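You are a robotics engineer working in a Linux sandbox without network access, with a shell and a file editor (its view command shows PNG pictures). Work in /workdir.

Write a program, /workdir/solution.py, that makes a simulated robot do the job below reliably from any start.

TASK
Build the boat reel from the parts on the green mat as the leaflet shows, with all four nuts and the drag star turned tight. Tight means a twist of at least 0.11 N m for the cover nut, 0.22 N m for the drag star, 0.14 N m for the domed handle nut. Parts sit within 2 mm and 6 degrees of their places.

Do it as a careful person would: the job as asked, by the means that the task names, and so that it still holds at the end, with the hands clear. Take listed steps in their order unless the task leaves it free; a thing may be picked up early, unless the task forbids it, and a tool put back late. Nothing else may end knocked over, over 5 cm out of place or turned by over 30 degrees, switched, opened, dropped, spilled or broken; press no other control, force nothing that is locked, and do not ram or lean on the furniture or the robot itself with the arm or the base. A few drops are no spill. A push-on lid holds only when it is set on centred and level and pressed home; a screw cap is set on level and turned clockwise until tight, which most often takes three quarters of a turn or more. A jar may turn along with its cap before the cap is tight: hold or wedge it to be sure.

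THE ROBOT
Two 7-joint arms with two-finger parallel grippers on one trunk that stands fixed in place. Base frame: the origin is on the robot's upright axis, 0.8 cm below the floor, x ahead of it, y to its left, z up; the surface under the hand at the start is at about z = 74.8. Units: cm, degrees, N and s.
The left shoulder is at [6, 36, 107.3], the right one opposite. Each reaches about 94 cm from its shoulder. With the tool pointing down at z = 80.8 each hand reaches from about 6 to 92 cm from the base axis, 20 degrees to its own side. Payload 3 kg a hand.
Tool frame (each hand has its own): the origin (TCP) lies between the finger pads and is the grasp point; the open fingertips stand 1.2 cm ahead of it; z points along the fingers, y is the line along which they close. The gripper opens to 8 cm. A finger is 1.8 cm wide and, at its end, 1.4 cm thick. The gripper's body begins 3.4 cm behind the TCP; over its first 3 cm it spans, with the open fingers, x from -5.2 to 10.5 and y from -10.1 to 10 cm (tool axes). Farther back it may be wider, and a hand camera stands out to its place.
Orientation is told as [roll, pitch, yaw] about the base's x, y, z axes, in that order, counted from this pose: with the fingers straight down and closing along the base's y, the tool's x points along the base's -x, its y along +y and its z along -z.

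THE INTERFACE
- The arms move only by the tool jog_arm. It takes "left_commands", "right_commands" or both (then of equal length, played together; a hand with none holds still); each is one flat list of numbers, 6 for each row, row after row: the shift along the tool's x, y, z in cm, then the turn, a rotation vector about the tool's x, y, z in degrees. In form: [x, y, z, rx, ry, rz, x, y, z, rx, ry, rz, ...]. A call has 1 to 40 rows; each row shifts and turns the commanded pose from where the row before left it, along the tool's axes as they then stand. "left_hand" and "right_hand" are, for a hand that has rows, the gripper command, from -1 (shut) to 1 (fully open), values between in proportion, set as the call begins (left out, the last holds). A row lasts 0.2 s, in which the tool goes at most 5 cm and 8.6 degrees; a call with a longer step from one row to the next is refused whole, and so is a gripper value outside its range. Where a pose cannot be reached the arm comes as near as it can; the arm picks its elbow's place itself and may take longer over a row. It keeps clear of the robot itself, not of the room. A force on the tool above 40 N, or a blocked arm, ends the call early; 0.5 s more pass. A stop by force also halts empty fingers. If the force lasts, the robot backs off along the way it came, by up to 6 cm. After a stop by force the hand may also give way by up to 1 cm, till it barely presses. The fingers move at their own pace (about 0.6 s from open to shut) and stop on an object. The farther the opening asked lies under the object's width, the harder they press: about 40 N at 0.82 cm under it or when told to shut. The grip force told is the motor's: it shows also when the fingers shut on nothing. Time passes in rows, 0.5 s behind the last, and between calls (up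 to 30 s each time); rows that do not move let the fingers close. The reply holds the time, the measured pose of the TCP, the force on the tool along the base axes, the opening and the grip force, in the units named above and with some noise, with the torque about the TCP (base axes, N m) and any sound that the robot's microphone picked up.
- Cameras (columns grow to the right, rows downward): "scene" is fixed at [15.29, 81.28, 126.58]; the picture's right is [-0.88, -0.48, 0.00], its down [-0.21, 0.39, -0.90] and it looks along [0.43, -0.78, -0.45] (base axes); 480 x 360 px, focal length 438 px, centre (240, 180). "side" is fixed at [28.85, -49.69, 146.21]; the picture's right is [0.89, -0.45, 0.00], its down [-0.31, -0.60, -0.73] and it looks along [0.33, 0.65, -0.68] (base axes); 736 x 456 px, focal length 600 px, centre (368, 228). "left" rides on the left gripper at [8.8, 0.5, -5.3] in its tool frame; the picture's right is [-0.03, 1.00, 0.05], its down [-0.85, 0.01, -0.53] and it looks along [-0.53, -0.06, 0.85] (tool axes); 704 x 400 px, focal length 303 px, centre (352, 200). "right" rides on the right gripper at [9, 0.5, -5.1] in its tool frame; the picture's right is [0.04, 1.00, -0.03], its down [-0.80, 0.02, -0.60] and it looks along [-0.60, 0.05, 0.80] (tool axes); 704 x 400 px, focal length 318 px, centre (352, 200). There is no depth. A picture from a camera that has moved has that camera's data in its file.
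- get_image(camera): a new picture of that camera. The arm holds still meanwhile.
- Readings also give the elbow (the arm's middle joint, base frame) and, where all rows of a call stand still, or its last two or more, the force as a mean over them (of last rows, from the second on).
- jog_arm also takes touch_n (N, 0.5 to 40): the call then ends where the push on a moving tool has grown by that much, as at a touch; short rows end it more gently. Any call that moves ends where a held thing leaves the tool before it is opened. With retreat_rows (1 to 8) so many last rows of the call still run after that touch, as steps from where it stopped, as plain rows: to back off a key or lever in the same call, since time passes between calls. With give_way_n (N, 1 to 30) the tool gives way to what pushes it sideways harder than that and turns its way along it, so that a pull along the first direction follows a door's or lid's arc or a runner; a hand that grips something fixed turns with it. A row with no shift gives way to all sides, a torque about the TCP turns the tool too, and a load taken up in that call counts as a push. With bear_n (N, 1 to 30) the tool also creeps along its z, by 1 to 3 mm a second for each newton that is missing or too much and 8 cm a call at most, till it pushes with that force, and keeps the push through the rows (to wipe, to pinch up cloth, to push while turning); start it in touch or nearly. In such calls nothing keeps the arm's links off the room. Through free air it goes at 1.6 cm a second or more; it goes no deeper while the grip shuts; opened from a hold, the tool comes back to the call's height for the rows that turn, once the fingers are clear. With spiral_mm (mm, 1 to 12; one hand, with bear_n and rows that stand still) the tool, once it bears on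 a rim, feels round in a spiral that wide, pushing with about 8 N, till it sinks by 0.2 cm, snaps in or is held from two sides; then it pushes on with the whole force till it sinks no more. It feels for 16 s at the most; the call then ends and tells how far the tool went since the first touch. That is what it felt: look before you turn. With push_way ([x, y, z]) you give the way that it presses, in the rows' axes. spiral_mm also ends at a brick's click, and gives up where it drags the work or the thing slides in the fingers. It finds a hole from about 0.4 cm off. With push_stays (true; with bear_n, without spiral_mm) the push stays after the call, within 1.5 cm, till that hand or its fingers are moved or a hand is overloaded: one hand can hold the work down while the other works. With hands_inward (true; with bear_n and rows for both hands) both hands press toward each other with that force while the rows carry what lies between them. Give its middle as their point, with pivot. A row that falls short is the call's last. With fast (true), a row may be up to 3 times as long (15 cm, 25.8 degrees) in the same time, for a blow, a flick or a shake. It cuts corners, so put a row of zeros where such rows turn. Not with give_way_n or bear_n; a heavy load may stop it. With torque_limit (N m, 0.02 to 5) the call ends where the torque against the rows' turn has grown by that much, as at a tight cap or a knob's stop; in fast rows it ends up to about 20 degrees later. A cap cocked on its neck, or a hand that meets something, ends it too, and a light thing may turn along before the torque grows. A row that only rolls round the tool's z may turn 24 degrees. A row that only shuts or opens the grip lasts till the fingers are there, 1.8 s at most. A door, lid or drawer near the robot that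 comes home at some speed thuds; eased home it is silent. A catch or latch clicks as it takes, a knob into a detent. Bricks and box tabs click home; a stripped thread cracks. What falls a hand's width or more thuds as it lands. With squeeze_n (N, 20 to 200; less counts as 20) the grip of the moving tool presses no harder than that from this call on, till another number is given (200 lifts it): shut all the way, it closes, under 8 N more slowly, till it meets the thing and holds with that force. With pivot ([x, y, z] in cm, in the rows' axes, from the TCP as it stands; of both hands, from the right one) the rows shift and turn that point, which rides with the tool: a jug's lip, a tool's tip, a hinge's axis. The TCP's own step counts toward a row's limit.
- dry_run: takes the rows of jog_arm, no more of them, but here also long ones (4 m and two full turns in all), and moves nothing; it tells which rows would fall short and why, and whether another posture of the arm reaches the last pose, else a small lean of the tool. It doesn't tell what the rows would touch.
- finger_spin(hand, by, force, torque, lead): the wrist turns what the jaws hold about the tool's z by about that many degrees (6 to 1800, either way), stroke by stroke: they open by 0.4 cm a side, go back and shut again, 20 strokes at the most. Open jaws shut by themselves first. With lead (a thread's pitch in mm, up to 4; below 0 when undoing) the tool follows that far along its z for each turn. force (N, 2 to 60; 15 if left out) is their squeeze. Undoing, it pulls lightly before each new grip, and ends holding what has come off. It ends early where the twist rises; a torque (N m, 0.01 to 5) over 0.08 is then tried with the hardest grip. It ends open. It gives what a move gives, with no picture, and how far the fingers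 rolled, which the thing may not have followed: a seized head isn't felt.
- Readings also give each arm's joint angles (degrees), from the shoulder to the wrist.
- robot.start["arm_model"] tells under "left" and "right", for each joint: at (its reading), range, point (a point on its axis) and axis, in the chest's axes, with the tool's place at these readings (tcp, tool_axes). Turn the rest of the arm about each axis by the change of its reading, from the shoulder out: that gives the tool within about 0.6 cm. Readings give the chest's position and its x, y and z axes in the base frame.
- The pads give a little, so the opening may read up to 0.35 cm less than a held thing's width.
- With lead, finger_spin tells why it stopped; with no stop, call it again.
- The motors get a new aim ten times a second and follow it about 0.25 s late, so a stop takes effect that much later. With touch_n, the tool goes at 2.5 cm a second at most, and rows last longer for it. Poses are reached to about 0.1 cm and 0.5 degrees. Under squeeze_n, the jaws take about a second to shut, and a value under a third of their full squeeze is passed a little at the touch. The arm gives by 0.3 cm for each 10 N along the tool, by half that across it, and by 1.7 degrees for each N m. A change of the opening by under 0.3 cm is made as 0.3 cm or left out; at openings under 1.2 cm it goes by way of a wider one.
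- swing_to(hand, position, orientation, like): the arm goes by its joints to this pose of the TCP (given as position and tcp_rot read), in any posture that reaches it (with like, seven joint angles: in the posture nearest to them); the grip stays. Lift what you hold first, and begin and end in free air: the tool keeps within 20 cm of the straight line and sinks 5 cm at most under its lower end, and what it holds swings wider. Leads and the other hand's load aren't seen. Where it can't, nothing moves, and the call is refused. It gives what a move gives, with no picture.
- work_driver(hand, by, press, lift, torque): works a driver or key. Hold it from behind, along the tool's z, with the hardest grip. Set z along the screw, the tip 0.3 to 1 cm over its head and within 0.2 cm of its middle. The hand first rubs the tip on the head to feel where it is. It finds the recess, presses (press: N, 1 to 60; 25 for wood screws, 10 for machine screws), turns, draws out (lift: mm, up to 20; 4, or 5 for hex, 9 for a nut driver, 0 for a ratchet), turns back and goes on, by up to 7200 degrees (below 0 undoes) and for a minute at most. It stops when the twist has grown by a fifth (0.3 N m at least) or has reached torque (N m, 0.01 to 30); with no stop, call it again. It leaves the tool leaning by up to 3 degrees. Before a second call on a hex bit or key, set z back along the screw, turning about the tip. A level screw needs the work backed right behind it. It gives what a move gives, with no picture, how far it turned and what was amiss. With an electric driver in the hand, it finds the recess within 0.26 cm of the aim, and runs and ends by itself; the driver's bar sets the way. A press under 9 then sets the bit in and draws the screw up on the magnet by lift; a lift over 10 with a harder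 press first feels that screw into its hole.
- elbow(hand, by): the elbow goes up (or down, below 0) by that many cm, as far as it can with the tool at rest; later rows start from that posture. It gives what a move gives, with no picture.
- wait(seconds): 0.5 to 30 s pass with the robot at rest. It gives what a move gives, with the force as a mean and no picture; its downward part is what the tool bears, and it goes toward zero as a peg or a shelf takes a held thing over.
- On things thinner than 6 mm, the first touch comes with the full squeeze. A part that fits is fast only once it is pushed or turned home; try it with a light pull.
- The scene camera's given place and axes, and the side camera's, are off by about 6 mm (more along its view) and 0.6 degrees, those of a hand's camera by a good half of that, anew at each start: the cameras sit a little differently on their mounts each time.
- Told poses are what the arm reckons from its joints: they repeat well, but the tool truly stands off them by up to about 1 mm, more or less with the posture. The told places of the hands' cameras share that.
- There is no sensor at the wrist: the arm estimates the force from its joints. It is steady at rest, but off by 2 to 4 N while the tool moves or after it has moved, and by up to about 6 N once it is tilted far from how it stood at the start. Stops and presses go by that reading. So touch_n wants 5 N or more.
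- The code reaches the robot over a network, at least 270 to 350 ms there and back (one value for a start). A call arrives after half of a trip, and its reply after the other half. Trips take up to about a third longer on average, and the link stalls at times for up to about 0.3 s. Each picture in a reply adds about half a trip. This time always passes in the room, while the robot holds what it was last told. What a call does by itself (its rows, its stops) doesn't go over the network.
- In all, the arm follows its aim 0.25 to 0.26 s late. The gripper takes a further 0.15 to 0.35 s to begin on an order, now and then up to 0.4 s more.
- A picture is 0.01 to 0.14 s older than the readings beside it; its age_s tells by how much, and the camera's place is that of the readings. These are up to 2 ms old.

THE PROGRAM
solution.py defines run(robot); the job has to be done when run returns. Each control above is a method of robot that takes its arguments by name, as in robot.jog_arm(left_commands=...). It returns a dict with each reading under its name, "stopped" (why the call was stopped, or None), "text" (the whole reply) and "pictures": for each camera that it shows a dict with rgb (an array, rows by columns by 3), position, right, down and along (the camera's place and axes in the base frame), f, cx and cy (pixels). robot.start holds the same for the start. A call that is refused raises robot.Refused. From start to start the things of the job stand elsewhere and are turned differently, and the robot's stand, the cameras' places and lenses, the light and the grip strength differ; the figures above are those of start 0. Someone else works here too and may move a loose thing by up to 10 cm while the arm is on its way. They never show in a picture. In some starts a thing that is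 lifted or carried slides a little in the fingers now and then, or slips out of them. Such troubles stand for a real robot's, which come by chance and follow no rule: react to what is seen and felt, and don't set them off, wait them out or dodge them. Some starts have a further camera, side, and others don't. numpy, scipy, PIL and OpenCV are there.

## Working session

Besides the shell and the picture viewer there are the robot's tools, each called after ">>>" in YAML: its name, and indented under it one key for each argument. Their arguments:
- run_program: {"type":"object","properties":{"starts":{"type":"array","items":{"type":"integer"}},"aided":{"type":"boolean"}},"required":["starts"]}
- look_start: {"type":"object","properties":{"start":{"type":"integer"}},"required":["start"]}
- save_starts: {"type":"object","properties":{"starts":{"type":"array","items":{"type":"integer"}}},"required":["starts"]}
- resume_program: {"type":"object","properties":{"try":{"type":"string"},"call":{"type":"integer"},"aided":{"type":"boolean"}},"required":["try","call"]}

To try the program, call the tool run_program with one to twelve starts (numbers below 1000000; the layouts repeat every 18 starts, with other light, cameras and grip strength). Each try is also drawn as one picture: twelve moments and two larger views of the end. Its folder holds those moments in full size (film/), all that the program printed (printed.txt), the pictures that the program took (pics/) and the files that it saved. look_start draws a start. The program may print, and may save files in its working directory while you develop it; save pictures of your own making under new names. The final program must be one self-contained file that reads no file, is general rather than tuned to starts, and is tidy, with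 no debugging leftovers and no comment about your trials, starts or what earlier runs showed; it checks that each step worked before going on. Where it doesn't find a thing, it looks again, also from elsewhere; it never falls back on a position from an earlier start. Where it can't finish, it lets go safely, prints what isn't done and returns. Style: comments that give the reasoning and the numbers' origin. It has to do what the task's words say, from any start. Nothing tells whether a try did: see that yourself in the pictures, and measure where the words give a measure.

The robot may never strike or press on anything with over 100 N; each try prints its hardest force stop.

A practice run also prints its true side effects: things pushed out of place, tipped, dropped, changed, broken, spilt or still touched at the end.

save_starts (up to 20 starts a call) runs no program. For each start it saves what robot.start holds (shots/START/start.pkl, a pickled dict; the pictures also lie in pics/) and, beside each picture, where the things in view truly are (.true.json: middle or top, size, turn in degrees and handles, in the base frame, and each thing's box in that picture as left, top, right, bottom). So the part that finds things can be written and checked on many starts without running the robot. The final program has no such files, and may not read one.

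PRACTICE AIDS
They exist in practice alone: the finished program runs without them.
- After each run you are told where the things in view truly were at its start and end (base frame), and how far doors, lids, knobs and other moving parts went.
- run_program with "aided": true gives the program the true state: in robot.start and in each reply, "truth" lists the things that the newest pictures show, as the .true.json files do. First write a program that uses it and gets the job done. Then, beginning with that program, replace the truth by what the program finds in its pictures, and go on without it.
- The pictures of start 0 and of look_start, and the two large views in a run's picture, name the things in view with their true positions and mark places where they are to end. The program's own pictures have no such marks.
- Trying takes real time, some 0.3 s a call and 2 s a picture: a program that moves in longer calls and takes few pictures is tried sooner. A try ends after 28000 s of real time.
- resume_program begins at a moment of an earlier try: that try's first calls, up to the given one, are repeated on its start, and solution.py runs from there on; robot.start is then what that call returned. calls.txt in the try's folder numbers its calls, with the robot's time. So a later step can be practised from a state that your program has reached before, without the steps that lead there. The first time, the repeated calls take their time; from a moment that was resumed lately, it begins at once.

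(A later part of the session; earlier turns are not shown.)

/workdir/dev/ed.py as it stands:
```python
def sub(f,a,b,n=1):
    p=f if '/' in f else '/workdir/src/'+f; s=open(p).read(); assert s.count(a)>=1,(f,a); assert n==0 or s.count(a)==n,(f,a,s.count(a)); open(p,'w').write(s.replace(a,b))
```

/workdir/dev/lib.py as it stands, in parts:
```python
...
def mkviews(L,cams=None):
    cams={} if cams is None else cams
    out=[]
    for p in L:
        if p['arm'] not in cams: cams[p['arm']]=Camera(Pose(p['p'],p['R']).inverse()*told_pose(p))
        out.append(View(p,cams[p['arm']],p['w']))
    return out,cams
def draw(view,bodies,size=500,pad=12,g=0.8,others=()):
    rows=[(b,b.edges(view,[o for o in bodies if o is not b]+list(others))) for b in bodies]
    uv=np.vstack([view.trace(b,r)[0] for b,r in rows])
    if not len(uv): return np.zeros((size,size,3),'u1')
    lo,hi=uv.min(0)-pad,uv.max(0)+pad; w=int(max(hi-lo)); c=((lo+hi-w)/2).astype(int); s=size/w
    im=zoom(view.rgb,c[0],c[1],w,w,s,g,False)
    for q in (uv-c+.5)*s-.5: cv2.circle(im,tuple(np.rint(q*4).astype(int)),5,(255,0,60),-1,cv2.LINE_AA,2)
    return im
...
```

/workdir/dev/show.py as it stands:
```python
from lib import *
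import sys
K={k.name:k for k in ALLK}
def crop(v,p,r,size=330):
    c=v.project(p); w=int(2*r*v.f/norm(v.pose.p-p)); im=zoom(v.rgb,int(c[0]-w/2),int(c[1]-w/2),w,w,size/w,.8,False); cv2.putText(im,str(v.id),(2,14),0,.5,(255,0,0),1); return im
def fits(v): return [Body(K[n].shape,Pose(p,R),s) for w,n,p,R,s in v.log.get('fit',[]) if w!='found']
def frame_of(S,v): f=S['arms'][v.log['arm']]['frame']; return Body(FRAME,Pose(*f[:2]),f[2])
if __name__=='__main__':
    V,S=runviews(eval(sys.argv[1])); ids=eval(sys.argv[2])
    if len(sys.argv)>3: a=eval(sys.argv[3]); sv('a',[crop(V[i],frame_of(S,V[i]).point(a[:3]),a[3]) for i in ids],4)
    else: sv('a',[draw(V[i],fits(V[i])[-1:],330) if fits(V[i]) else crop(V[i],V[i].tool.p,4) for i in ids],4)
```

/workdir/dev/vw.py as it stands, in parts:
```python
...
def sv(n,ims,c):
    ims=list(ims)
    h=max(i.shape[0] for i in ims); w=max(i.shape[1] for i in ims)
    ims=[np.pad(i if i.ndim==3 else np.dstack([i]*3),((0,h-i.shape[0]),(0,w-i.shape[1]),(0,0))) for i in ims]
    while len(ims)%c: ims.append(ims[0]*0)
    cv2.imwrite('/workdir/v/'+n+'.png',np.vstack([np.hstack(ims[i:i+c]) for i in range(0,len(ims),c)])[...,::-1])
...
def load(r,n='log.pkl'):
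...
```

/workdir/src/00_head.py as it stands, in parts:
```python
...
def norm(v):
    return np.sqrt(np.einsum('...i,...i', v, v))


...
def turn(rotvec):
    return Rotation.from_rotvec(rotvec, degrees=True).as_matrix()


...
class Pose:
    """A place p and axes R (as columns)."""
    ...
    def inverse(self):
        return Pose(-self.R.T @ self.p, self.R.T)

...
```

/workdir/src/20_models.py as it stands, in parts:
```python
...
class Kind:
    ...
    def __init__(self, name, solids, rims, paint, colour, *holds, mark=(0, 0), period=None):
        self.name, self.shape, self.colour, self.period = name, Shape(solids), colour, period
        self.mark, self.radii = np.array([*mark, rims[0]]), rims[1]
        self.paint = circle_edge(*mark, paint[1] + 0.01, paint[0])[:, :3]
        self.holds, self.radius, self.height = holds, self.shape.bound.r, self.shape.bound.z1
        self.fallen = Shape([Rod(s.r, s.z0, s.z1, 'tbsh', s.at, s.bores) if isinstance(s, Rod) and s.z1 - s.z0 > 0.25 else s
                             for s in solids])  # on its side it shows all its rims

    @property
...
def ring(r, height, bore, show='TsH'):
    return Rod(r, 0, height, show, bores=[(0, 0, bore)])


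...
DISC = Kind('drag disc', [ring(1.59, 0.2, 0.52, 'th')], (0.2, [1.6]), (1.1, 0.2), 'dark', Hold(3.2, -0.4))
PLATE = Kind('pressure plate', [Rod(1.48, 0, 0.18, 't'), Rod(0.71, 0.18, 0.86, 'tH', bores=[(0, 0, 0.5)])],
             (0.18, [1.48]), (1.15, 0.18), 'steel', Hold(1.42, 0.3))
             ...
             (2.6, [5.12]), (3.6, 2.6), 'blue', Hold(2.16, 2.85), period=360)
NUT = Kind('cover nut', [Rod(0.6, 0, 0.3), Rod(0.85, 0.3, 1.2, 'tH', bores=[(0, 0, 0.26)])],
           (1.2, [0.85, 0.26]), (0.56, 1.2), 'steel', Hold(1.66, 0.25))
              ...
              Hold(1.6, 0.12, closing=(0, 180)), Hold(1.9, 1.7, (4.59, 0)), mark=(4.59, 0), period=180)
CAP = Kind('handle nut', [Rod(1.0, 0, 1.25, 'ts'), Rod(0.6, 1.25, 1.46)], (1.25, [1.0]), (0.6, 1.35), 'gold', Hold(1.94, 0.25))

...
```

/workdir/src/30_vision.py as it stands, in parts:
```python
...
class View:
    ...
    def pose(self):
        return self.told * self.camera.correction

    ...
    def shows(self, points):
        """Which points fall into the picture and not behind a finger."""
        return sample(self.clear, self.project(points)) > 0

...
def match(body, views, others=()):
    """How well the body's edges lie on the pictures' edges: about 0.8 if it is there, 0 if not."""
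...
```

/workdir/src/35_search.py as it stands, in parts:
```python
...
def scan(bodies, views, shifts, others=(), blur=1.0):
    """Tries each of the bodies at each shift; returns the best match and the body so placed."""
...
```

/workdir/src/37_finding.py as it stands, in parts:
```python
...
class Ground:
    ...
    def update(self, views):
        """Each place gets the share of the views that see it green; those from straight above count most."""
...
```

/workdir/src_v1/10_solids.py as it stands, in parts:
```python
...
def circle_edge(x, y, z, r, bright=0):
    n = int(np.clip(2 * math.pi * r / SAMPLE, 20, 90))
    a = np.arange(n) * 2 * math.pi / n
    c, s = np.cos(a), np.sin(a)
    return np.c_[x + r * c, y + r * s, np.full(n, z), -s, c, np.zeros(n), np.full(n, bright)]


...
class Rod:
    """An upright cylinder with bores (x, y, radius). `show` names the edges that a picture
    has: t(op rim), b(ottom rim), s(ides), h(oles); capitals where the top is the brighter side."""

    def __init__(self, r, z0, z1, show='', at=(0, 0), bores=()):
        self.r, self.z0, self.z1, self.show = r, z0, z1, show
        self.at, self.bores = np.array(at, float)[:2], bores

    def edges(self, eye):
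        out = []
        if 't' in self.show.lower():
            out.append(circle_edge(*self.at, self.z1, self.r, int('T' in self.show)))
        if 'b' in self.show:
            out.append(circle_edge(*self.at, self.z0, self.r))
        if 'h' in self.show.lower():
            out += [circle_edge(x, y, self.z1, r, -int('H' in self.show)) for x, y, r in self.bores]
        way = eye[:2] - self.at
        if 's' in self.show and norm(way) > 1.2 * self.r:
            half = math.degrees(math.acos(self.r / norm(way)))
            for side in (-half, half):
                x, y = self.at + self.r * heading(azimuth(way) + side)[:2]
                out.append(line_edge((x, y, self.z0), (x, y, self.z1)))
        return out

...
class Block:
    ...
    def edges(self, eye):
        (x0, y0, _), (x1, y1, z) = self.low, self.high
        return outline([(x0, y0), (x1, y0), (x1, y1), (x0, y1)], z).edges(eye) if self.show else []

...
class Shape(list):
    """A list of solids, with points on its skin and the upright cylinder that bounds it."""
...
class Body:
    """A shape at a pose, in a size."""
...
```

```bash
cd /workdir; grep -B1 -H "held thing left" runs/*/dbg.txt | grep -v '^--' | sed 's/runs.//;s/.dbg.txt.//;s/  */ /g;s/T \[[^]]*\]//;s/F \[[^]]*\]//;s/(.* hand).*//' | cut -c1-140; echo; sed -n '/\[223\]/,/\[250\]/p' runs/026_start44/dbg.txt | sed 's/  */ /g;s/T \[[^]]*\]//;s/F \[[^]]*\]//' | cut -c1-130 | head -24
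```

```text
022_start41 gripped 119 cover nut 0.80 w -0.13 load [ 0.04 -0.01 0.08] err [0.15 0.06 0.03] t0
022_start41 [430] r [55.53, 14.51, 89.12] [-0.4, -0.1, 26.3]   w 0.0 18.1 stopped in row 4 
022_start43 [170] r [47.07, 13.25, 77.56] [0.2, 0.1, 179.9]   w 1.36 33.8 
022_start43 [171] r [51.73, 10.42, 91.6] [0.2, -0.2, 132.0]   w 0.0 26.3 heard: thud | stopped in row 12 
025_start43 [40] l [62.85, 3.06, 86.41] [0.0, -0.4, 34.9]   w 4.16 31.1 
025_start43 [42] l {'torque_limit': 0.33} [63.53, 2.63, 86.5] [-0.6, -0.7, 12.1]   w 2.94 34.1 stopped in row 24 
026_start36 [228] r [58.44, -4.1, 78.88] [-0.1, 0.2, 70.3]   w 1.33 35.9 
026_start36 [229] r [59.73, 4.46, 89.47] [0.0, -0.2, 128.6]   w 0.0 27.4 heard: thud | stopped in row 10 
026_start38 stroke 48 1460 {'torque_limit': 0.33} w 4.32
026_start38 [522] r {'torque_limit': 0.33, 'right_hand': -1.0} [60.92, 5.2, 87.16] [1.0, 0.4, 106.9]   w 2.99 38.1 stopped in row 13 
026_start38 stroke 1 1489 {'torque_limit': 0.33} w 4.32
026_start38 [527] r {'torque_limit': 0.33, 'right_hand': -1.0} [60.09, 6.41, 87.07] [1.0, -0.1, 142.7]   w 2.99 38.1 stopped in row 17 
026_start39 stroke 178 1519 {'torque_limit': 0.33} w 4.33
026_start39 [498] r {'torque_limit': 0.33, 'right_hand': -1.0} [59.85, -1.79, 86.61] [0.1, -6.2, -38.4]   w 3.0 27.9 stopped in row 21 
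026_start40 [334] l [73.36, 24.94, 77.14] [0.1, 0.0, -129.9]   w 1.44 34.3 
026_start40 [335] l [70.69, 24.66, 91.14] [0.0, -0.1, -110.8]   w 0.0 25.9 heard: thud | stopped in row 8 
026_start40 [367] l [58.58, 24.23, 86.1] [0.1, -16.0, -26.0]   w 1.44 33.6 
026_start40 [368] l {'touch_n': 6} [58.62, 24.21, 85.23] [0.1, -16.0, -25.9]   w 0.0 26.2 heard: thud | stopped in row 9 
026_start42 stroke 131 1255 {'torque_limit': 0.33} w 4.32
026_start42 [575] r {'torque_limit': 0.33, 'right_hand': -1.0} [71.03, -8.9, 87.9] [0.2, -0.9, 0.9]   w 3.0 27.4 stopped in row 20 
026_start44 [223] r [51.89, -13.56, 77.67] [0.3, 0.1, -170.0]   w 3.33 42.6 
026_start44 [224] r [51.93, -13.58, 85.56] [0.2, 0.3, -169.9]   w 0.77 0.1 stopped in row 3 
026_start45 felt cover nut None [-0.14 0.07 11.44] to 11.10 w 1.45
026_start45 [445] l [59.78, -15.79, 89.44] [0.3, -0.1, -20.5]   w 0.0 21.9 stopped in row 3 
026_start46 [196] r [57.77, 8.25, 91.01] [0.5, 37.9, 125.0]   w 3.36 28.7 
026_start46 [197] r {'touch_n': 6} [57.83, 8.23, 89.37] [0.5, 37.9, 125.0]   w 1.83 0.0 stopped in row 13 
026_start46 felt drive gear 0 [ 0.02 0.03 13.89] to 10.15 w 1.83
026_start46 [198] r [57.78, 8.16, 89.71] [0.5, 37.9, 125.0]   w 0.0 22.9 stopped in row 5 
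026_start49 [354] l [69.45, -2.0, 79.17] [0.1, -0.3, -59.9]   w 1.51 38.1 
026_start49 [355] l [69.37, -2.04, 92.53] [0.2, -0.3, -59.9]   w 0.0 28.0 heard: thud | stopped in row 4 

 [223] r [51.89, -13.56, 77.67] [0.3, 0.1, -170.0]   w 3.33 42.6 
 [224] r [51.93, -13.58, 85.56] [0.2, 0.3, -169.9]   w 0.77 0.1 stopped in row 3 (right hand): the held thing left the tool; the c
 [225] r [68.0, 4.21, 94.88] [0.1, 0.3, 47.8]   w 0.0 29.1 
FAILED it slipped out of the fingers
 [226] r {'right_hand': 0.07} [67.99, 4.2, 94.89] [0.1, 0.3, 47.9]   w 4.23 0.1 
 [227] r [68.02, 4.18, 98.89] [0.0, 0.2, 47.8]   w 4.23 0.0 
CHECKPOINT 5 227 1042s cpu 161s 287MB
 [228] r [73.37, -7.06, 89.49] [0.1, 32.0, -62.6]   w 4.23 0.1 
 [230] r [40.31, -60.1, 107.62] [0.2, -0.1, -35.0]   w 4.23 0.0 
 [232] l [66.79, 8.89, 89.62] [-0.2, 31.7, -156.7]   w 1.73 0.1 
 [234] l [56.06, 3.63, 89.64] [-0.3, 31.7, -165.3]   w 1.73 0.1 
 found 77 drive gear 0.79 [ 51.81 -13.88 73.22] t1 err [-0.19 -0.19 -0.31] t0
MOVE drive gear ('left', 'cost 4.3 tilt 0 rake 0.0 yaw 222 stroke 0')
 [236] l [51.7, -13.77, 83.64] [0.0, -0.3, -170.3]   w 1.73 0.0 
 [237] l {'left_hand': 0.2} [51.7, -13.77, 83.65] [0.0, -0.3, -170.3]   w 4.82 0.1 
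 sighted 78 drive gear 0.76 [ 51.82 -13.65 73.22] t0 err [-0.18 0.05 -0.28] t0
 [239] l {'touch_n': 6} [51.77, -13.64, 77.22] [-0.3, 0.1, -169.8]   w 4.82 0.1 
 sighted 79 drive gear 0.59 [ 52.01 -13.64 73.51] t0 err [0.01 0.06 0.01] t0
 [241] l {'touch_n': 6} [51.96, -13.62, 74.99] [0.3, -0.2, -170.3]   w 4.82 0.0 
 sighted 80 drive gear 0.52 [ 52. -13.63 73.5 ] t0 err [ 0. 0.07 -0. ] t0
 [243] l {'left_hand': -1.0} [51.97, -13.62, 74.99] [0.2, -0.1, -170.3]   w 3.37 42.4 
 gripped 81 drive gear 0.59 w -0.11 load [-0.02 -0. 0.01] err [ 0.01 -0.1 0.01] t0
 [245] l [51.97, -13.59, 77.54] [0.3, -0.1, -170.3]   w 3.37 42.7 
 [246] l [68.19, 4.32, 94.57] [-0.2, -0.1, -133.0]   w 3.37 43.1 
```

```bash
cd /workdir; sed -n '/\[335\]/,/\[371\]/p' runs/026_start40/dbg.txt | sed 's/  */ /g;s/T \[[^]]*\]//;s/F \[[^]]*\]//' | grep -v "^ \[3[345]" | cut -c1-150 | head -34; echo;  sed -n '/\[594\]/,/\[599\]/p' runs/026_start47/dbg.txt | sed 's/  */ /g' | cut -c1-250;  sed -n '/\[83\]/,/\[88\]/p' runs/026_start50/dbg.txt | sed 's/  */ /g;s/.push_way[^}]*//' | cut -c1-350
```

```text
FAILED it slipped out of the fingers
CHECKPOINT 10 337 1459s cpu 183s 286MB
 found 111 cover nut 0.57 [79.23 34.68 73.54] t6 err [-0.32 -0.19 0.38] t180
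MOVE cover nut ('left', 'cost 13.5 tilt 0 rake 0.0 yaw 322 stroke 130')
 sighted 112 cover nut 0.75 [79.23 34.87 73.54] t0 err [-0.37 -0.03 0.44] t180
 sighted 113 cover nut 0.35 [79.59 34.94 72.82] t0 err [-0.01 0.04 -0.28] t180
 sighted 114 cover nut 0.25 [79.56 34.93 72.86] t0 err [-0.04 0.03 -0.24] t180
 gripped 115 cover nut 0.36 w -0.13 load [-0.19 0.02 0.14] err [-0.29 0.07 0.25] t180
 held 116 cover nut 0.50 err [-0.32 0.05 0.24] t180
 held 117 cover nut 0.53 err [-0.34 -0.01 0.3 ] t180
 frame [-0.07 0.04 0.12] 0.11
 felt cover nut 0 [ 0.04 -0.03 11.11] to 11.10 w 1.44
 [360] l {'left_hand': -1.0} [59.12, 24.19, 85.35] [0.0, -0.6, -156.4]   w 1.44 34.1 
 stroke 130 130 {} w 1.44
 [361] l {'touch_n': 6} [59.16, 24.19, 85.82] [0.1, -0.6, -156.1]   w 1.44 34.0 
 [362] l [58.82, 24.15, 85.76] [-0.1, -0.5, -26.2]   w 1.44 34.7 
 [363] l [58.82, 24.13, 90.32] [-0.1, -0.5, -26.4]   w 1.44 34.5 
 SLID 118 cover nut 0.45 0.61 [ 0.28 -0. -0.05] [-0. 15. -0.] old err [-0.32 -0.01 0.24] t180 new err [-0.18 -0.01 0.34] t180
 [365] l {'touch_n': 8} [58.78, 24.18, 86.8] [0.0, -15.6, -26.3]   w 1.44 33.2 
 held 119 cover nut 0.54 err [-0.16 0.01 0.02] t165
 frame [-0.07 0.04 0.14] 0.15
 [367] l [58.58, 24.23, 86.1] [0.1, -16.0, -26.0]   w 1.44 33.6 
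 [368] l {'touch_n': 6} [58.62, 24.21, 85.23] [0.1, -16.0, -25.9]   w 0.0 26.2 heard: thud | stopped in row 9 (left hand): the held thing left the too
FAILED it slipped out of the fingers
 [369] l {'left_hand': -0.41} [58.61, 24.22, 85.23] [0.1, -16.0, -25.9]   w 2.4 0.1 
 [370] l [58.66, 24.18, 89.24] [0.1, -16.0, -25.9]   w 2.4 0.1 
CHECKPOINT 10 370 1540s cpu 196s 286MB
 [371] l [66.73, 29.96, 88.85] [0.0, 32.0, -5.8]   w 2.4 0.0 

 [594] l {'left_hand': -0.32} [62.53, 23.72, 89.19] [0.0, 0.1, 72.2] F [0.0, -0.2, 2.2] T [-0.11, 0.04, -0.18] w 2.7 0.1 
 [595] l {'left_hand': -1.0} [62.55, 23.71, 89.22] [0.0, 0.3, 171.9] F [-0.7, -0.4, 1.7] T [-0.16, -0.27, -0.05] w 1.74 28.2 
 stroke 260 3155 {} w 1.74
 [596] l {'left_hand': -0.32} [62.52, 23.66, 89.16] [-0.2, 0.1, 72.5] F [0.3, -0.1, 2.2] T [0.05, 0.05, -0.07] w 2.72 0.1 
 [597] l {'torque_limit': 0.15, 'left_hand': -1.0} [62.51, 23.68, 89.22] [-0.2, 0.1, 72.1] F [0.5, -0.5, 2.3] T [0.04, -0.16, -0.06] w 1.74 27.8 stopped in row 1 (left hand): the force on the tool passed its limit at 40 N (the readings are from after
 stroke 0 3156 {'torque_limit': 0.15400000000000003} w 1.74
 [598] l {'torque_limit': 0.15, 'left_hand': -1.0} [62.51, 23.71, 89.22] [0.0, -0.1, 42.1] F [0.8, 0.5, 2.4] T [-0.06, 0.14, -0.1] w 1.69 28.0 
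 stroke 30 3186 {'torque_limit': 0.15400000000000003} w 1.69
 [599] l {'left_hand': -0.32} [62.54, 23.78, 89.19] [0.1, 0.0, 72.1] F [0.5, -0.2, 2.0] T [0.01, 0.0, -0.23] w 2.7 0.1 
 [83] r [59.41, 5.46, 79.51] [0.2, 0.3, 65.4] F [0.7, 1.7, 1.1] T [-0.14, 0.01, -0.16] w 1.97 33.0 
 [84] r {'touch_n': 6} [59.46, 5.46, 78.86] [0.1, 0.3, 65.4] F [1.2, 1.5, 1.7] T [-0.05, 0.15, -0.13] w 1.97 32.7 stopped in row 9 (right hand): TOUCH
 felt bearing 0 [-0. -0.02 2.58] to 2.35 w 1.97
 [85] r {'bear_n': 20, 'spiral_mm': 2.0, } [59.52, 5.65, 78.65] [0.2, 0.3, 65.8] F [3.5, 3.2, -0.4] T [-0.07, 0.07, -0.22] w 1.99 32.8 the right tool went since the first touch: [0.05, 0.17, -0.21] | stopped in row 5 (right hand): the force on the tool passed its limit at 40 N (the readings are from after the stop); the commanded pose is now the me
 felt bearing None [0.08 0.17 2.36] to 2.35 w 1.99
 [86] r {'right_hand': -0.27} [59.52, 5.64, 78.65] [0.2, 0.3, 65.8] F [1.4, 2.5, 0.9] T [-0.15, 0.16, -0.15] w 2.98 0.0 
 [87] r [59.56, 5.64, 81.14] [0.2, 0.3, 65.7] F [0.7, 2.1, 1.9] T [-0.13, 0.07, -0.09] w 2.98 0.1 
 [88] r {'right_hand': -1.0} [59.56, 5.64, 81.12] [0.2, 0.3, 65.8] F [0.8, 2.0, 1.9] T [-0.13, 0.07, -0.1] w 0.0 25.4 
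```

```bash
cd /workdir; grep -n "MOVE\|sighted" runs/026_start37/dbg.txt | head -9 | cut -c1-140; grep -n "MOVE" runs/026_start44/dbg.txt | head -4;  sed -n '/\[430\]/,/\[445\]/p' runs/026_start45/dbg.txt | sed 's/  */ /g;s/.push_way[^}]*//;s/T \[[^]]*\]//' | cut -c1-190; cd dev; cat > x.py <<'E'
from lib import *
import pickle
def im(r,s,i): return cv2.imread(f'/workdir/runs/{r:03d}_start{s}/views/{i}.png')
L=load((26,44)); print([(i,p['tag']) for i,p in enumerate(L[:26])][18:])
sv('a',[im(26,37,21),im(26,44,21),im(26,44,22),cv2.resize(cv2.imread('/workdir/runs/026_start44/pics/000_scene.png')[:,:,::-1],(533,400))],2)
E
python3 x.py
```

```text
48:MOVE spacer sleeve ('left', 'cost 8.9 tilt 0 rake 0.0 yaw 170 stroke 0')
52:  sighted 20 spacer sleeve 0.86 [80.3  10.64 74.92] t0 err [0.   0.04 0.12] t0
54:  sighted 21 spacer sleeve 0.00 [80.39 10.63 74.77] t0 err [ 0.09  0.03 -0.03] t0
62:MOVE spacer sleeve ('left', 'cost 8.4 tilt 0 rake 0.0 yaw 170 stroke 0')
65:  sighted 25 spacer sleeve 0.86 [80.29 10.61 74.92] t0 err [-0.01  0.01  0.12] t0
67:  sighted 26 spacer sleeve 0.00 [80.38 10.61 74.77] t0 err [ 0.08  0.01 -0.03] t0
75:MOVE spacer sleeve ('left', 'cost 8.4 tilt 0 rake 0.0 yaw 170 stroke 0')
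78:  sighted 30 spacer sleeve 0.85 [80.26 10.63 74.93] t0 err [-0.04  0.03  0.13] t0
80:  sighted 31 spacer sleeve 0.00 [80.36 10.63 74.77] t0 err [ 0.06  0.03 -0.03] t0
47:MOVE cover nut ('left', 'cost 22.1 tilt 30 rake -2.5 yaw 448 stroke 0')
58:MOVE cover nut ('left', 'cost 28.3 tilt 30 rake -2.5 yaw 449 stroke 0')
68:MOVE cover nut ('left', 'cost 34.3 tilt 30 rake -2.5 yaw 449 stroke 0')
78:MOVE drag star ('left', 'cost 13.3 tilt 12 rake 0.0 yaw 247 stroke 0')
 [430] l {'touch_n': 6} [59.85, -15.8, 85.25] [-0.1, -0.3, -20.4] F [-0.1, -0.1, 1.0]  w 1.45 28.0 stopped in row 3 (left hand): TOUCH
 felt cover nut 0.06 [-0.05 0.01 11.44] to 11.10 w 1.45
 [431] l [59.97, -15.84, 85.56] [0.0, 0.2, -20.4] F [0.2, -0.1, 1.5]  w 1.45 27.7 
 [432] l {'touch_n': 6} [59.99, -15.82, 85.31] [0.1, 0.4, -20.5] F [1.1, -0.5, -2.4]  w 1.45 27.9 stopped in row 3 (left hand): TOUCH
 felt cover nut -0.06 [ 0.08 0.02 11.5 ] to 11.10 w 1.45
 [433] l {'bear_n': 10, 'spiral_mm': 4.0, } [59.92, -15.81, 85.28] [-0.1, -0.4, -20.9] F [-0.1, 0.1, 0.5]  w 1.45 27.9 the left tool went since the first touch: [-0.06, 0.07, -0.03] | stoppe
 felt cover nut None [ 0.02 0.01 11.47] to 11.10 w 1.45
 [434] l [59.73, -15.78, 85.63] [0.0, 0.1, -20.9] F [-0.2, -0.8, 0.9]  w 1.45 27.9 
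 [435] l {'touch_n': 6} [59.75, -15.76, 85.27] [0.1, 0.0, -20.4] F [0.0, -1.4, 1.5]  w 1.45 27.6 stopped in row 6 (left hand): TOUCH
 felt cover nut 0.15 [-0.17 0.05 11.46] to 11.10 w 1.45
 [436] l [60.1, -15.83, 85.51] [-0.1, -0.2, -20.9] F [0.0, -0.4, 0.6]  w 1.45 28.3 
 [437] l {'touch_n': 6} [60.13, -15.92, 85.5] [-0.1, -0.2, -20.9] F [-0.2, -0.5, 1.3]  w 1.45 27.5 stopped in row 5 (left hand): TOUCH
 felt cover nut -0.15 [ 0.26 -0.07 11.7 ] to 11.10 w 1.45
 [438] l [59.65, -15.64, 85.76] [0.1, 0.3, -20.4] F [-0.4, 0.1, 1.4]  w 1.45 28.1 
 [439] l {'touch_n': 6} [59.65, -15.69, 85.29] [0.0, 0.2, -20.4] F [-0.6, -0.3, 2.1]  w 1.45 28.3 stopped in row 6 (left hand): TOUCH
 felt cover nut 0.25 [-0.3 0.1 11.48] to 11.10 w 1.45
 [440] l [60.17, -15.96, 85.59] [-0.1, 0.0, -21.0] F [0.0, 0.2, 1.5]  w 1.45 28.4 
 [441] l {'touch_n': 6} [60.15, -15.94, 85.51] [-0.1, 0.0, -21.0] F [-0.2, -0.3, 0.6]  w 1.45 28.5 stopped in row 5 (left hand): TOUCH
 felt cover nut -0.25 [ 0.28 -0.09 11.71] to 11.10 w 1.45
 [442] l [59.9, -15.79, 85.79] [-0.1, 0.0, -20.5] F [0.4, -0.3, 1.6]  w 1.45 27.6 
 [443] l {'touch_n': 6} [59.97, -15.84, 85.53] [-0.1, 0.0, -20.5] F [0.0, 0.3, 1.5]  w 1.45 28.1 stopped in row 7 (left hand): TOUCH
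 felt cover nut 0 [ 0.07 -0.01 11.73] to 11.10 w 1.45
 [444] l {'bear_n': 10, 'spiral_mm': 4.0, } [59.78, -15.75, 85.25] [0.3, -0.2, -20.4] F [0.5, 1.7, 2.0]  w 1.45 28.0 the left tool went since the first touch: [-0.2, 0.1, -0.26] | stopped in
 felt cover nut None [-0.14 0.07 11.44] to 11.10 w 1.45
 [445] l [59.78, -15.79, 89.44] [0.3, -0.1, -20.5] F [-1.1, 0.2, 1.7]  w 0.0 21.9 stopped in row 3 (left hand): the held thing left the tool; the commanded pose is now the measured one
[(18, 'survey'), (19, 'survey'), (20, 'take cover nut'), (21, 'take cover nut'), (22, 'take cover nut'), (23, 'take cover nut'), (24, 'take cover nut'), (25, 'take cover nut')]
```

View /workdir/v/a.png

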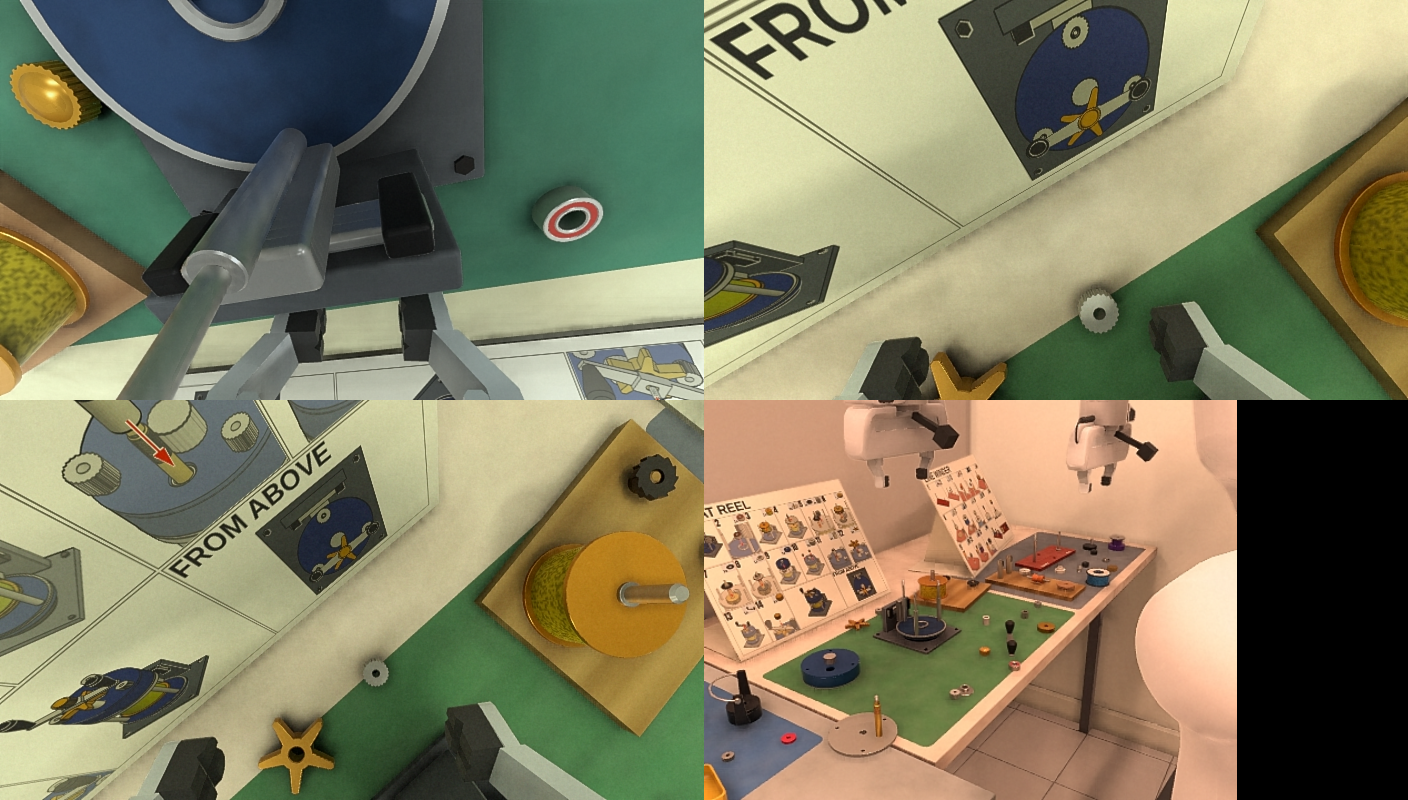

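```bash
cd /workdir; sed -n '/\[418\]/,/\[429\]/p' runs/026_start45/dbg.txt | sed 's/  */ /g;s/.push_way[^}]*//;s/T \[[^]]*\]//' | cut -c1-150; grep -h "\[433\]\|\[444\]" runs/026_start45/dbg.txt | sed 's/.*touch//'; echo; grep -h "felt cover nut" runs/026*/dbg.txt | awk '{print $4, $(NF-4)}' | tr -d ']' | tr '\n' ';'; echo; for k in "drag star" "handle nut" "handle [0N-]" pinion spool bridge "gear cover"; do echo -n "$k: "; grep -h "felt $k" runs/026*/dbg.txt | sed 's/.*felt [a-z ]*//' | awk '{print $1, $(NF-4)}' | tr -d ']' | tr '\n' ';'; echo; done
```

```text
 [418] l {'touch_n': 6} [42.01, -10.32, 74.61] [0.0, -0.1, 170.3] F [-0.8, 0.2, 2.2]  w 2.87 0.0 
 sighted 120 cover nut 0.75 [ 41.93 -10.26 73.11] t0 err [-0.07 -0.06 0.01] t0
 [420] l {'left_hand': -1.0} [42.02, -10.31, 74.61] [0.0, -0.1, 170.3] F [-0.9, 0.1, 2.3]  w 1.45 28.1 
 gripped 121 cover nut 0.80 w -0.11 load [-0.06 0. 0.05] err [-0.08 -0.02 -0.01] t0
 [422] l [41.97, -10.31, 77.06] [0.0, -0.1, 170.3] F [-1.2, 0.1, 0.3]  w 1.45 27.6 
 [423] l [59.72, -15.76, 90.09] [-0.1, 0.2, -20.4] F [-0.6, 0.2, 0.6]  w 1.45 28.7 
 held 122 cover nut 0.80 err [-0.04 -0.09 -0. ] t0
 [425] l {'touch_n': 8} [59.76, -15.71, 86.6] [-0.2, -0.2, -20.5] F [-0.1, -0.4, 1.2]  w 1.45 28.0 
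 held 123 cover nut 0.77 err [-0.11 -0.07 -0. ] t0
 frame [ 0.16 -0.07 -0.07] -0.26
 [427] l [59.91, -15.84, 85.73] [0.4, 0.1, -20.5] F [-1.1, 0.2, 1.8]  w 1.48 27.8 
 [428] l {'touch_n': 6} [59.93, -15.81, 85.25] [-0.1, 0.2, -21.0] F [-1.0, 0.0, 1.2]  w 1.45 27.5 stopped in row 7 (left hand): TOUCH
 felt cover nut 0 [ 0.02 0.02 11.44] to 11.10 w 1.45
 [429] l [59.83, -15.83, 85.48] [-0.2, -0.2, -20.5] F [-1.3, 0.5, 1.5]  w 1.45 28.2 
: [-0.06, 0.07, -0.03] | stopped in row 5 (left hand): it sank and bears again, or is held from two sides; the commanded pose is now the measured one
: [-0.2, 0.1, -0.26] | stopped in row 5 (left hand): it sank and bears again, or is held from two sides; the commanded pose is now the measured one

0 11.08;0 11.02;0 10.99;0 11.18;0 11.11;0 11.18;0 11.14;0 11.09;0 11.12;0 11.18;0 11.11;0 11.18;0 11.16;0 11.16;0 11.08;0 ;0 11.04;0 11.21;0 11.36;0 11.44;0.06 11.44;-0.06 ;None 11.47;0.15 11.46;-0.15 ;0.25 11.48;-0.25 11.71;0 11.73;None 11.44;0 11.23;0 11.21;0 11.19;0 11.18;0 11.06;0 11.12;0 11.08;0 11.07;0 ;0 11.04;0 11.18;0 11.23;0 11.13;
drag star: 0 12.63;0 12.67;0 12.66;0 12.61;0 12.62;0 12.64;0 12.68;0 12.66;
handle nut: 0 14.46;0 14.47;0 14.53;0 14.75;0 14.63;0 14.69;0 14.47;0 14.61;
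handle [0N-]: 0 13.46;0 13.44;0 13.51;0 13.52;0 14.07;0.06 14.05;-0.06 13.47;0 13.41;0 14.12;0.06 14.11;-0.06 13.56;0 13.49;
pinion: 0 8.14;0 8.05;0 ;0 8.15;0 7.94;0 8.04;0 7.99;0 8.05;0 8.02;0 ;0 8.05;0 7.94;
spool: 0 2.56;0 2.52;0 2.53;0 2.46;0 2.48;0 2.56;0 2.54;0 2.59;0 2.59;0 2.58;0 2.52;0 2.58;
bridge: 0 7.72;0 7.66;0 7.68;0 7.67;0 7.66;0 7.72;0 7.69;0 11.41;0.06 11.42;-0.06 ;None 7.63;0 7.75;0 7.74;0 7.64;0 11.46;0.06 11.48;-0.06 7.72;
gear cover: 0 9.09;0.06 8.14;0 9.03;0.06 9.25;-0.06 9.17;None 8.12;0 8.14;0 8.17;0 8.13;0 8.14;0 8.15;0 8.24;0 7.98;0 8.18;0 8.12;
```

```bash
cd /workdir; sed -n '/\[516\]/,/CHECKPOINT/p' runs/026_start38/dbg.txt | sed 's/  */ /g;s/.push_way[^}]*//;s/F \[[^]]*\]//;s/(right hand)//;s/.right_hand.//;s/.torque_limit.://' | grep -v "^ stroke" | cut -c1-170
```

```text
 [516] r {: 0.79} [60.67, 6.38, 87.39] [0.2, 0.0, -179.9]  T [0.2, -0.07, 0.12] w 7.12 0.1 
 [517] r { 0.33, : -1.0} [60.34, 5.59, 87.37] [0.2, 0.0, -46.4]  T [0.35, 0.31, 0.16] w 4.32 37.8 
 [518] r {: 0.79} [60.8, 6.44, 87.38] [0.1, 0.0, 169.6]  T [0.12, 0.02, 0.16] w 7.12 0.1 
 [519] r { 0.33, : -1.0} [60.34, 5.61, 87.32] [0.1, 0.0, -46.4]  T [0.34, -0.01, 0.03] w 4.32 38.0 
 [520] r {: 0.79} [60.83, 6.47, 87.28] [0.1, 0.2, 169.3]  T [0.16, -0.2, 0.12] w 7.12 0.0 
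 [521] r { 0.33, : -1.0} [61.16, 6.04, 87.22] [0.4, 0.0, 121.6]  T [-0.05, 0.03, -0.15] w 4.32 37.5 stopped in row 9 : the torque grew by the amount asked; the commanded 
 [522] r { 0.33, : -1.0} [60.92, 5.2, 87.16] [1.0, 0.4, 106.9]  T [0.1, -0.42, 0.02] w 2.99 38.1 stopped in row 13 : the held thing left the tool; the commanded pose is n
 [523] r { 0.33, : -1.0} [60.89, 5.2, 87.16] [0.9, 0.5, 104.5]  T [0.11, -0.07, 0.44] w 2.99 37.6 stopped in row 7 : the torque grew by the amount asked; the commanded po
 [524] r { 0.33, : -1.0} [61.19, 4.81, 87.1] [0.9, 1.0, 92.9]  T [0.18, 0.07, 1.05] w 3.16 38.2 
 [525] r {: 0.79} [60.83, 6.58, 87.18] [0.0, -0.3, 164.6]  T [0.39, -0.16, 0.15] w 7.15 0.1 
 [526] r { 0.33, : -1.0} [60.73, 5.43, 87.06] [1.1, -0.3, 163.8]  T [0.33, -0.14, 0.02] w 4.32 37.2 stopped in row 3 : the torque grew by the amount asked; the commanded 
 [527] r { 0.33, : -1.0} [60.09, 6.41, 87.07] [1.0, -0.1, 142.7]  T [0.28, -0.12, -0.2] w 2.99 38.1 stopped in row 17 : the held thing left the tool; the commanded pose i
 [528] r { 0.33, : -1.0} [60.12, 6.41, 87.07] [0.9, -0.2, 139.5]  T [0.09, -0.14, 2.84] w 2.99 38.1 
 [529] r { 0.33, : -1.0} [60.12, 6.41, 87.07] [0.8, -0.3, 139.4]  T [0.14, -0.05, 2.72] w 3.0 38.4 
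 [530] r {: -1.0} [60.11, 6.42, 87.07] [0.8, -0.4, 140.0]  T [0.23, -0.08, 1.41] w 2.99 38.0 
 [531] r {: 0.24} [60.8, 6.69, 87.28] [0.3, -0.1, 136.7]  T [0.19, -0.05, -0.08] w 5.03 1.4 
 [532] r [61.14, 6.38, 89.76] [0.2, 0.1, 136.9]  T [0.02, -0.27, 0.03] w 4.99 0.1 
 [534] r [61.07, 6.39, 96.77] [0.2, 0.1, 136.9]  T [0.19, -0.13, 0.15] w 4.99 0.2 
 placed 135 drag star 0.68 rise 0.05 lean 0.2 err [ 0.03 -0.03 0.04] t0
CHECKPOINT 14 535 2600s cpu 226s 287MB
```

```bash
cd /workdir; grep -oh "heard: [a-z, ]*" runs/02*/dbg.txt | sort | uniq -c; for x in "39 498" "42 575"; do set -- $x; grep -A8 "\[$(($2-1))\]" runs/026_start$1/dbg.txt | sed 's/  */ /g;s/F \[[^]]*\]//;s/(right hand)//;s/.right_hand.//;s/.torque_limit.://' | grep -v "^ stroke" | cut -c1-150; done; cd dev; cat > x.py <<'E'
from show import *
def pick(r,ids):
    L=pickle.load(open(f'/workdir/runs/{r[0]:03d}_start{r[1]}/log.pkl','rb')); S=load(r,'state.pkl'); L2=[]
    for i in ids: p=dict(L[i]); p['rgb']=cv2.imread(f'/workdir/runs/{r[0]:03d}_start{r[1]}/views/{i}.png'); L2.append(p)
    V,c=mkviews(L2)
    for k in c: e=S['arms'][k]['error']; c[k].correction=Pose(e[:3],turn(e[3:])); vars(c[k]).update(S['arms'][k].get('more',{}))
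    for i,v,p in zip(ids,V,L2): v.tag=p['tag']; v.log=p; v.id=i
    return V,S
E
sed -n '2,$p' x.py | sed '1i import pickle\ndef logof(r): return pickle.load(open(f"/workdir/runs/{r[0]:03d}_start{r[1]}/log.pkl","rb"))' >> lib.py
cat > x.py <<'E'
from show import *
V,S=pick((26,36),[80,82,83,84]); a=[crop(v,np.array([62.2,-.6,75.2]),2.5,260) for v in V]
V,S=pick((26,40),[109,111,112,113]); a+=[crop(v,np.array([79.6,34.9,73.7]),2,260) for v in V]
V,S=pick((26,40),range(154,170)); p=np.array([87.1,-8.2,73.9]); V=sorted([v for v in V if v.shows(p[None])[0]],key=lambda v:norm(v.pose.p-p))[:4]; a+=[crop(v,p,5,260) for v in V]
sv('a',a,4)
E
python3 x.py
```

```text
      5 heard: thud 
      1 heard: thud, thud, thud
 [497] r { 0.33, : -1.0} [59.49, -0.94, 86.6] [0.1, -6.4, -10.5]  T [0.11, -0.31, -0.15] w 4.33 28.0 stopped in row 25 : the torque grew by the amount
 [498] r { 0.33, : -1.0} [59.85, -1.79, 86.61] [0.1, -6.2, -38.4]  T [0.14, 0.1, 0.1] w 3.0 27.9 stopped in row 21 : the held thing left the tool; the
 [499] r {: 0.79} [59.08, -2.19, 86.56] [0.2, -6.0, 177.6]  T [-0.02, -0.18, 0.02] w 7.1 0.1 
 [500] r { 0.33, : -1.0} [58.61, -1.34, 86.59] [-0.4, -6.1, 177.3]  T [0.29, -0.31, -0.26] w 3.0 28.2 stopped in row 3 : the torque grew by the amount
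 [501] r { 0.33, : -1.0} [58.62, -1.32, 86.59] [-0.4, -6.1, 175.5]  T [0.31, -0.22, -0.01] w 2.96 27.9 stopped in row 5 : the torque grew by the amoun
 [574] r { 0.33, : -1.0} [70.17, -8.46, 87.79] [-0.2, -0.4, 25.7]  T [-0.05, 0.0, -0.18] w 4.32 26.4 stopped in row 20 : the torque grew by the amount
 [575] r { 0.33, : -1.0} [71.03, -8.9, 87.9] [0.2, -0.9, 0.9]  T [0.16, 0.04, 0.06] w 3.0 27.4 stopped in row 20 : the held thing left the tool; the c
 [576] r { 0.33, : -1.0} [71.01, -8.93, 87.9] [0.1, -1.0, -1.7]  T [0.23, -0.04, 1.58] w 2.98 27.2 
 [577] r {: 0.79} [69.77, -9.56, 87.86] [0.0, 0.3, 142.3]  T [0.18, 0.11, 0.08] w 7.2 0.0 
 [578] r { 0.33, : -1.0} [69.32, -8.36, 87.89] [-0.6, -0.1, 135.0]  T [-0.09, 0.39, 0.15] w 3.16 26.8 stopped in row 5 : the torque grew by the amount
```

View /workdir/v/a.png

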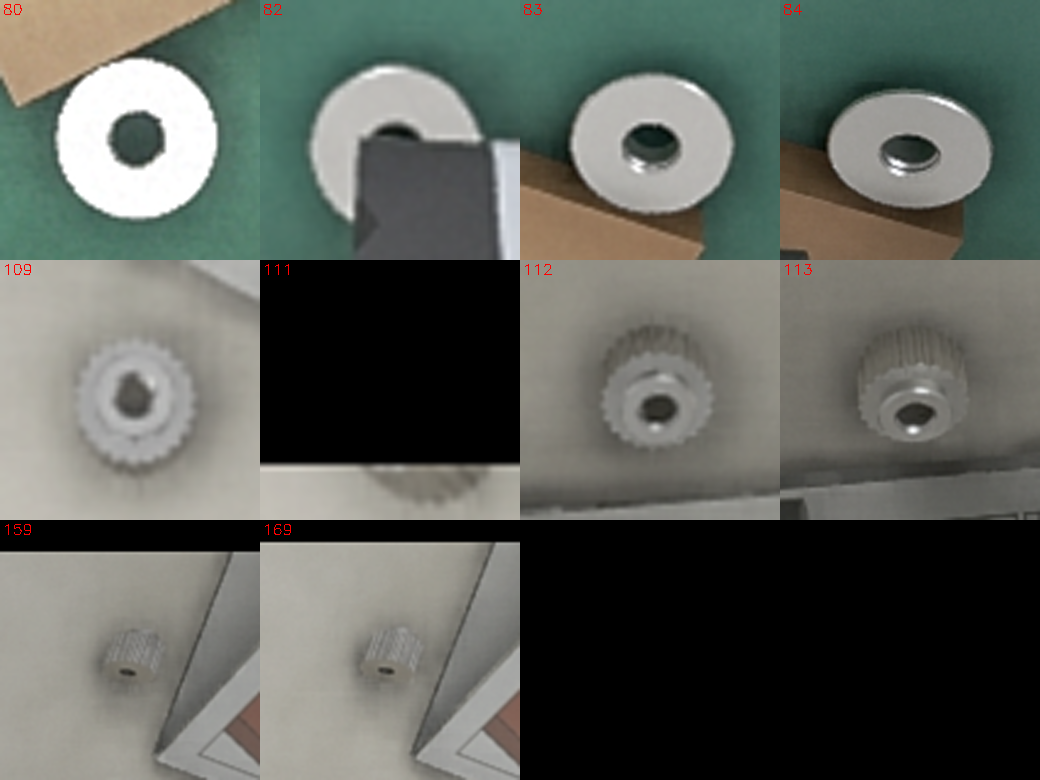

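```bash
cd /workdir; rm -rf src_v2; cp -r src src_v2; cd dev; cat > x.py <<'E'
from ed import sub
sub('10_solids.py','''has: t(op rim), b(ottom rim), s(ides), h(oles); capitals where the top is the brighter side."""''','''has: t(op rim), b(ottom rim), s(ides), h(oles on top), u (holes underneath); capitals where the
    top is the brighter side."""''')
sub('10_solids.py','''        way = eye[:2] - self.at
''','''        if 'u' in self.show:
            out += [circle_edge(x, y, self.z0, r) for x, y, r in self.bores]
        way = eye[:2] - self.at
''')
sub('20_models.py','''        self.fallen = Shape([Rod(s.r, s.z0, s.z1, 'tbsh', s.at, s.bores) if isinstance(s, Rod) and s.z1 - s.z0 > 0.25 else s
                             for s in solids])  # on its side it shows all its rims
''','''        # On its side or on its head it shows other edges.
        self.fallen = Shape([Rod(s.r, s.z0, s.z1, 'tbs' + 'h' * (s.z1 == self.height) + 'u' * (s.z0 == 0), s.at, s.bores)
                             if isinstance(s, Rod) and (s.z1 - s.z0 > 0.25 or s.z0 == 0) else s for s in solids])
''')
sub('20_models.py',"[Rod(1.48, 0, 0.18, 't'), Rod(0.71","[ring(1.48, 0.18, 0.5, 't'), Rod(0.71")
sub('20_models.py',"[Rod(0.6, 0, 0.3), Rod(0.85","[ring(0.6, 0.3, 0.26, ''), Rod(0.85")
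sub('20_models.py',"[Rod(1.0, 0, 1.25, 'ts'), Rod(0.6, 1.25, 1.46)]","[ring(1.0, 1.25, 0.26, 'ts'), Rod(0.6, 1.25, 1.46)]")
E
python3 x.py; cat > t_held.py <<'E'
from show import *
import collections
np.set_printoptions(suppress=True,precision=2,linewidth=220)
def withb(k): return Shape([Rod(s.r,s.z0,s.z1,s.show+'b',s.at,s.bores) if isinstance(s,Rod) and s.show and s.z1-s.z0>.25 else s for s in k.shape])
R=collections.defaultdict(list)
for s in (36,37,38,39,40,42,44,45,46,47,49,50):
    L=logof((26,s)); g=None
    for i,p in enumerate(L):
        for w,n,P,Rr,sc in p.get('fit',[]):
            if w=='gripped': g=Pose(p['p'],p['R']).inverse()*Pose(P,Rr)
            if w=='held' and n in ('handle nut','pinion','drive gear','cover nut','bearing'):
                (v,),S=pick((26,s),[i]); k=K[n]; row=[]
                shapes=[k.shape,withb(k)]+([Shape(withb(k)+[Rod(.8,1.25,1.26,'t')])] if k is CAP else [])
                for sh in shapes:
                    b=Body(sh,v.tool*g,sc); sl=scan([b],[v],np.outer(np.arange(-1,.5,.02),UP))[1]; row+=[match(b,[v]),match(sl,[v]),sl.pose.p[2]-b.pose.p[2]]
                R[n].append([s]+row)
for n,r in R.items():
    r=np.array(r); print(n,len(r),'median',np.median(r,0)[1:],'min',r.min(0)[1:]); 
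    bad=r[(abs(r[:,3])>.13)|(abs(r[:,6])>.13)]; print(bad[::1 if n=='handle nut' else 2])
E
python3 t_held.py
```

```text
Traceback (most recent call last):
  File "/workdir/dev/t_held.py", line 1, in <module>
    from show import *
  File "/workdir/dev/show.py", line 1, in <module>
    from lib import *
  File "/workdir/dev/lib.py", line 2, in <module>
    for f in sorted(glob.glob('/workdir/src/*.py')): exec(compile(open(f).read(),f,'exec'))
                                                     ~~~~^^^^^^^^^^^^^^^^^^^^^^^^^^^^^^^^^^
  File "/workdir/src/20_models.py", line 74, in <module>
    BEARING = Kind('bearing', [ring(1.09, 1.0, 0.5), Rod(1.0, 0.99, 1.0, 'H', bores=[(0, 0, 0.9)]),
  File "/workdir/src/20_models.py", line 40, in __init__
    self.fallen = Shape([Rod(s.r, s.z0, s.z1, 'tbs' + 'h' * (s.z1 == self.height) + 'u' * (s.z0 == 0), s.at, s.bores)
                                                      ~~~~^~~~~~~~~~~~~~~~~~~~~~~
TypeError: can't multiply sequence by non-int of type 'numpy.bool'
```

```bash
cd /workdir/dev; sed -i 's/self.holds, self.radius, self.height = holds, self.shape.bound.r, self.shape.bound.z1/self.holds, self.radius, self.height = holds, self.shape.bound.r, float(self.shape.bound.z1)/' ../src/20_models.py; python3 t_held.py
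```

```text
bearing 25 median [0.82 0.83 0.   0.79 0.8  0.  ] min [ 0.48  0.49 -0.02  0.43  0.45 -0.02]
[]
pinion 24 median [ 0.5   0.52  0.    0.43  0.46 -0.02] min [ 0.06  0.35 -0.2   0.02  0.26 -0.2 ]
[[45.    0.15  0.5  -0.2   0.08  0.45 -0.2 ]
 [46.    0.17  0.58 -0.18  0.16  0.48 -0.14]]
drive gear 24 median [0.48 0.53 0.02 0.51 0.53 0.02] min [ 0.22  0.41 -0.48  0.26  0.42 -0.5 ]
[[46.    0.22  0.58 -0.46  0.26  0.53 -0.46]]
handle nut 17 median [0.52 0.54 0.   0.35 0.38 0.02 0.4  0.41 0.  ] min [ 0.09  0.22 -0.94  0.02  0.2  -0.02  0.07  0.24 -0.16]
[[37.    0.45  0.56 -0.12  0.34  0.38  0.14  0.27  0.41 -0.12]
 [38.    0.43  0.43  0.02  0.29  0.37  0.34  0.37  0.37  0.  ]
 [39.    0.66  0.66  0.    0.35  0.39  0.4   0.41  0.42 -0.02]
 [46.    0.09  0.22 -0.94  0.02  0.36  0.22  0.07  0.24  0.34]
 [46.    0.24  0.25 -0.06  0.19  0.2   0.14  0.17  0.25 -0.16]]
cover nut 73 median [ 0.74  0.75  0.    0.67  0.71 -0.02] min [-0.11  0.41 -0.42 -0.14  0.33 -0.42]
[[37.    0.04  0.73 -0.26  0.01  0.7  -0.26]
 [40.    0.2   0.72 -0.28  0.14  0.71 -0.28]
 [46.    0.05  0.77 -0.42 -0.02  0.77 -0.42]]
```

```bash
cd /workdir/dev; cat > x.py <<'E'
from show import *
a=[]
sh=Shape([Rod(1.0,0,1.25,'tbs'),Rod(.8,1.25,1.26,'t'),Rod(.6,1.26,1.46,'t')])
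for s in (46,38):
    L=logof((26,s))
    for i,p in enumerate(L):
        for w,n,P,Rr,sc in p.get('fit',[]):
            if n=='handle nut' and w=='gripped': g=Pose(p['p'],p['R']).inverse()*Pose(P,Rr); j=i; S_=sc
    V,S=pick((26,s),[j-1,j,j+1,j+2])
    a+=[draw(v,[Body(sh,v.tool*g,S_)],300) for v in V]
sv('a',a,4)
E
python3 x.py
```

```text
(no output)
```

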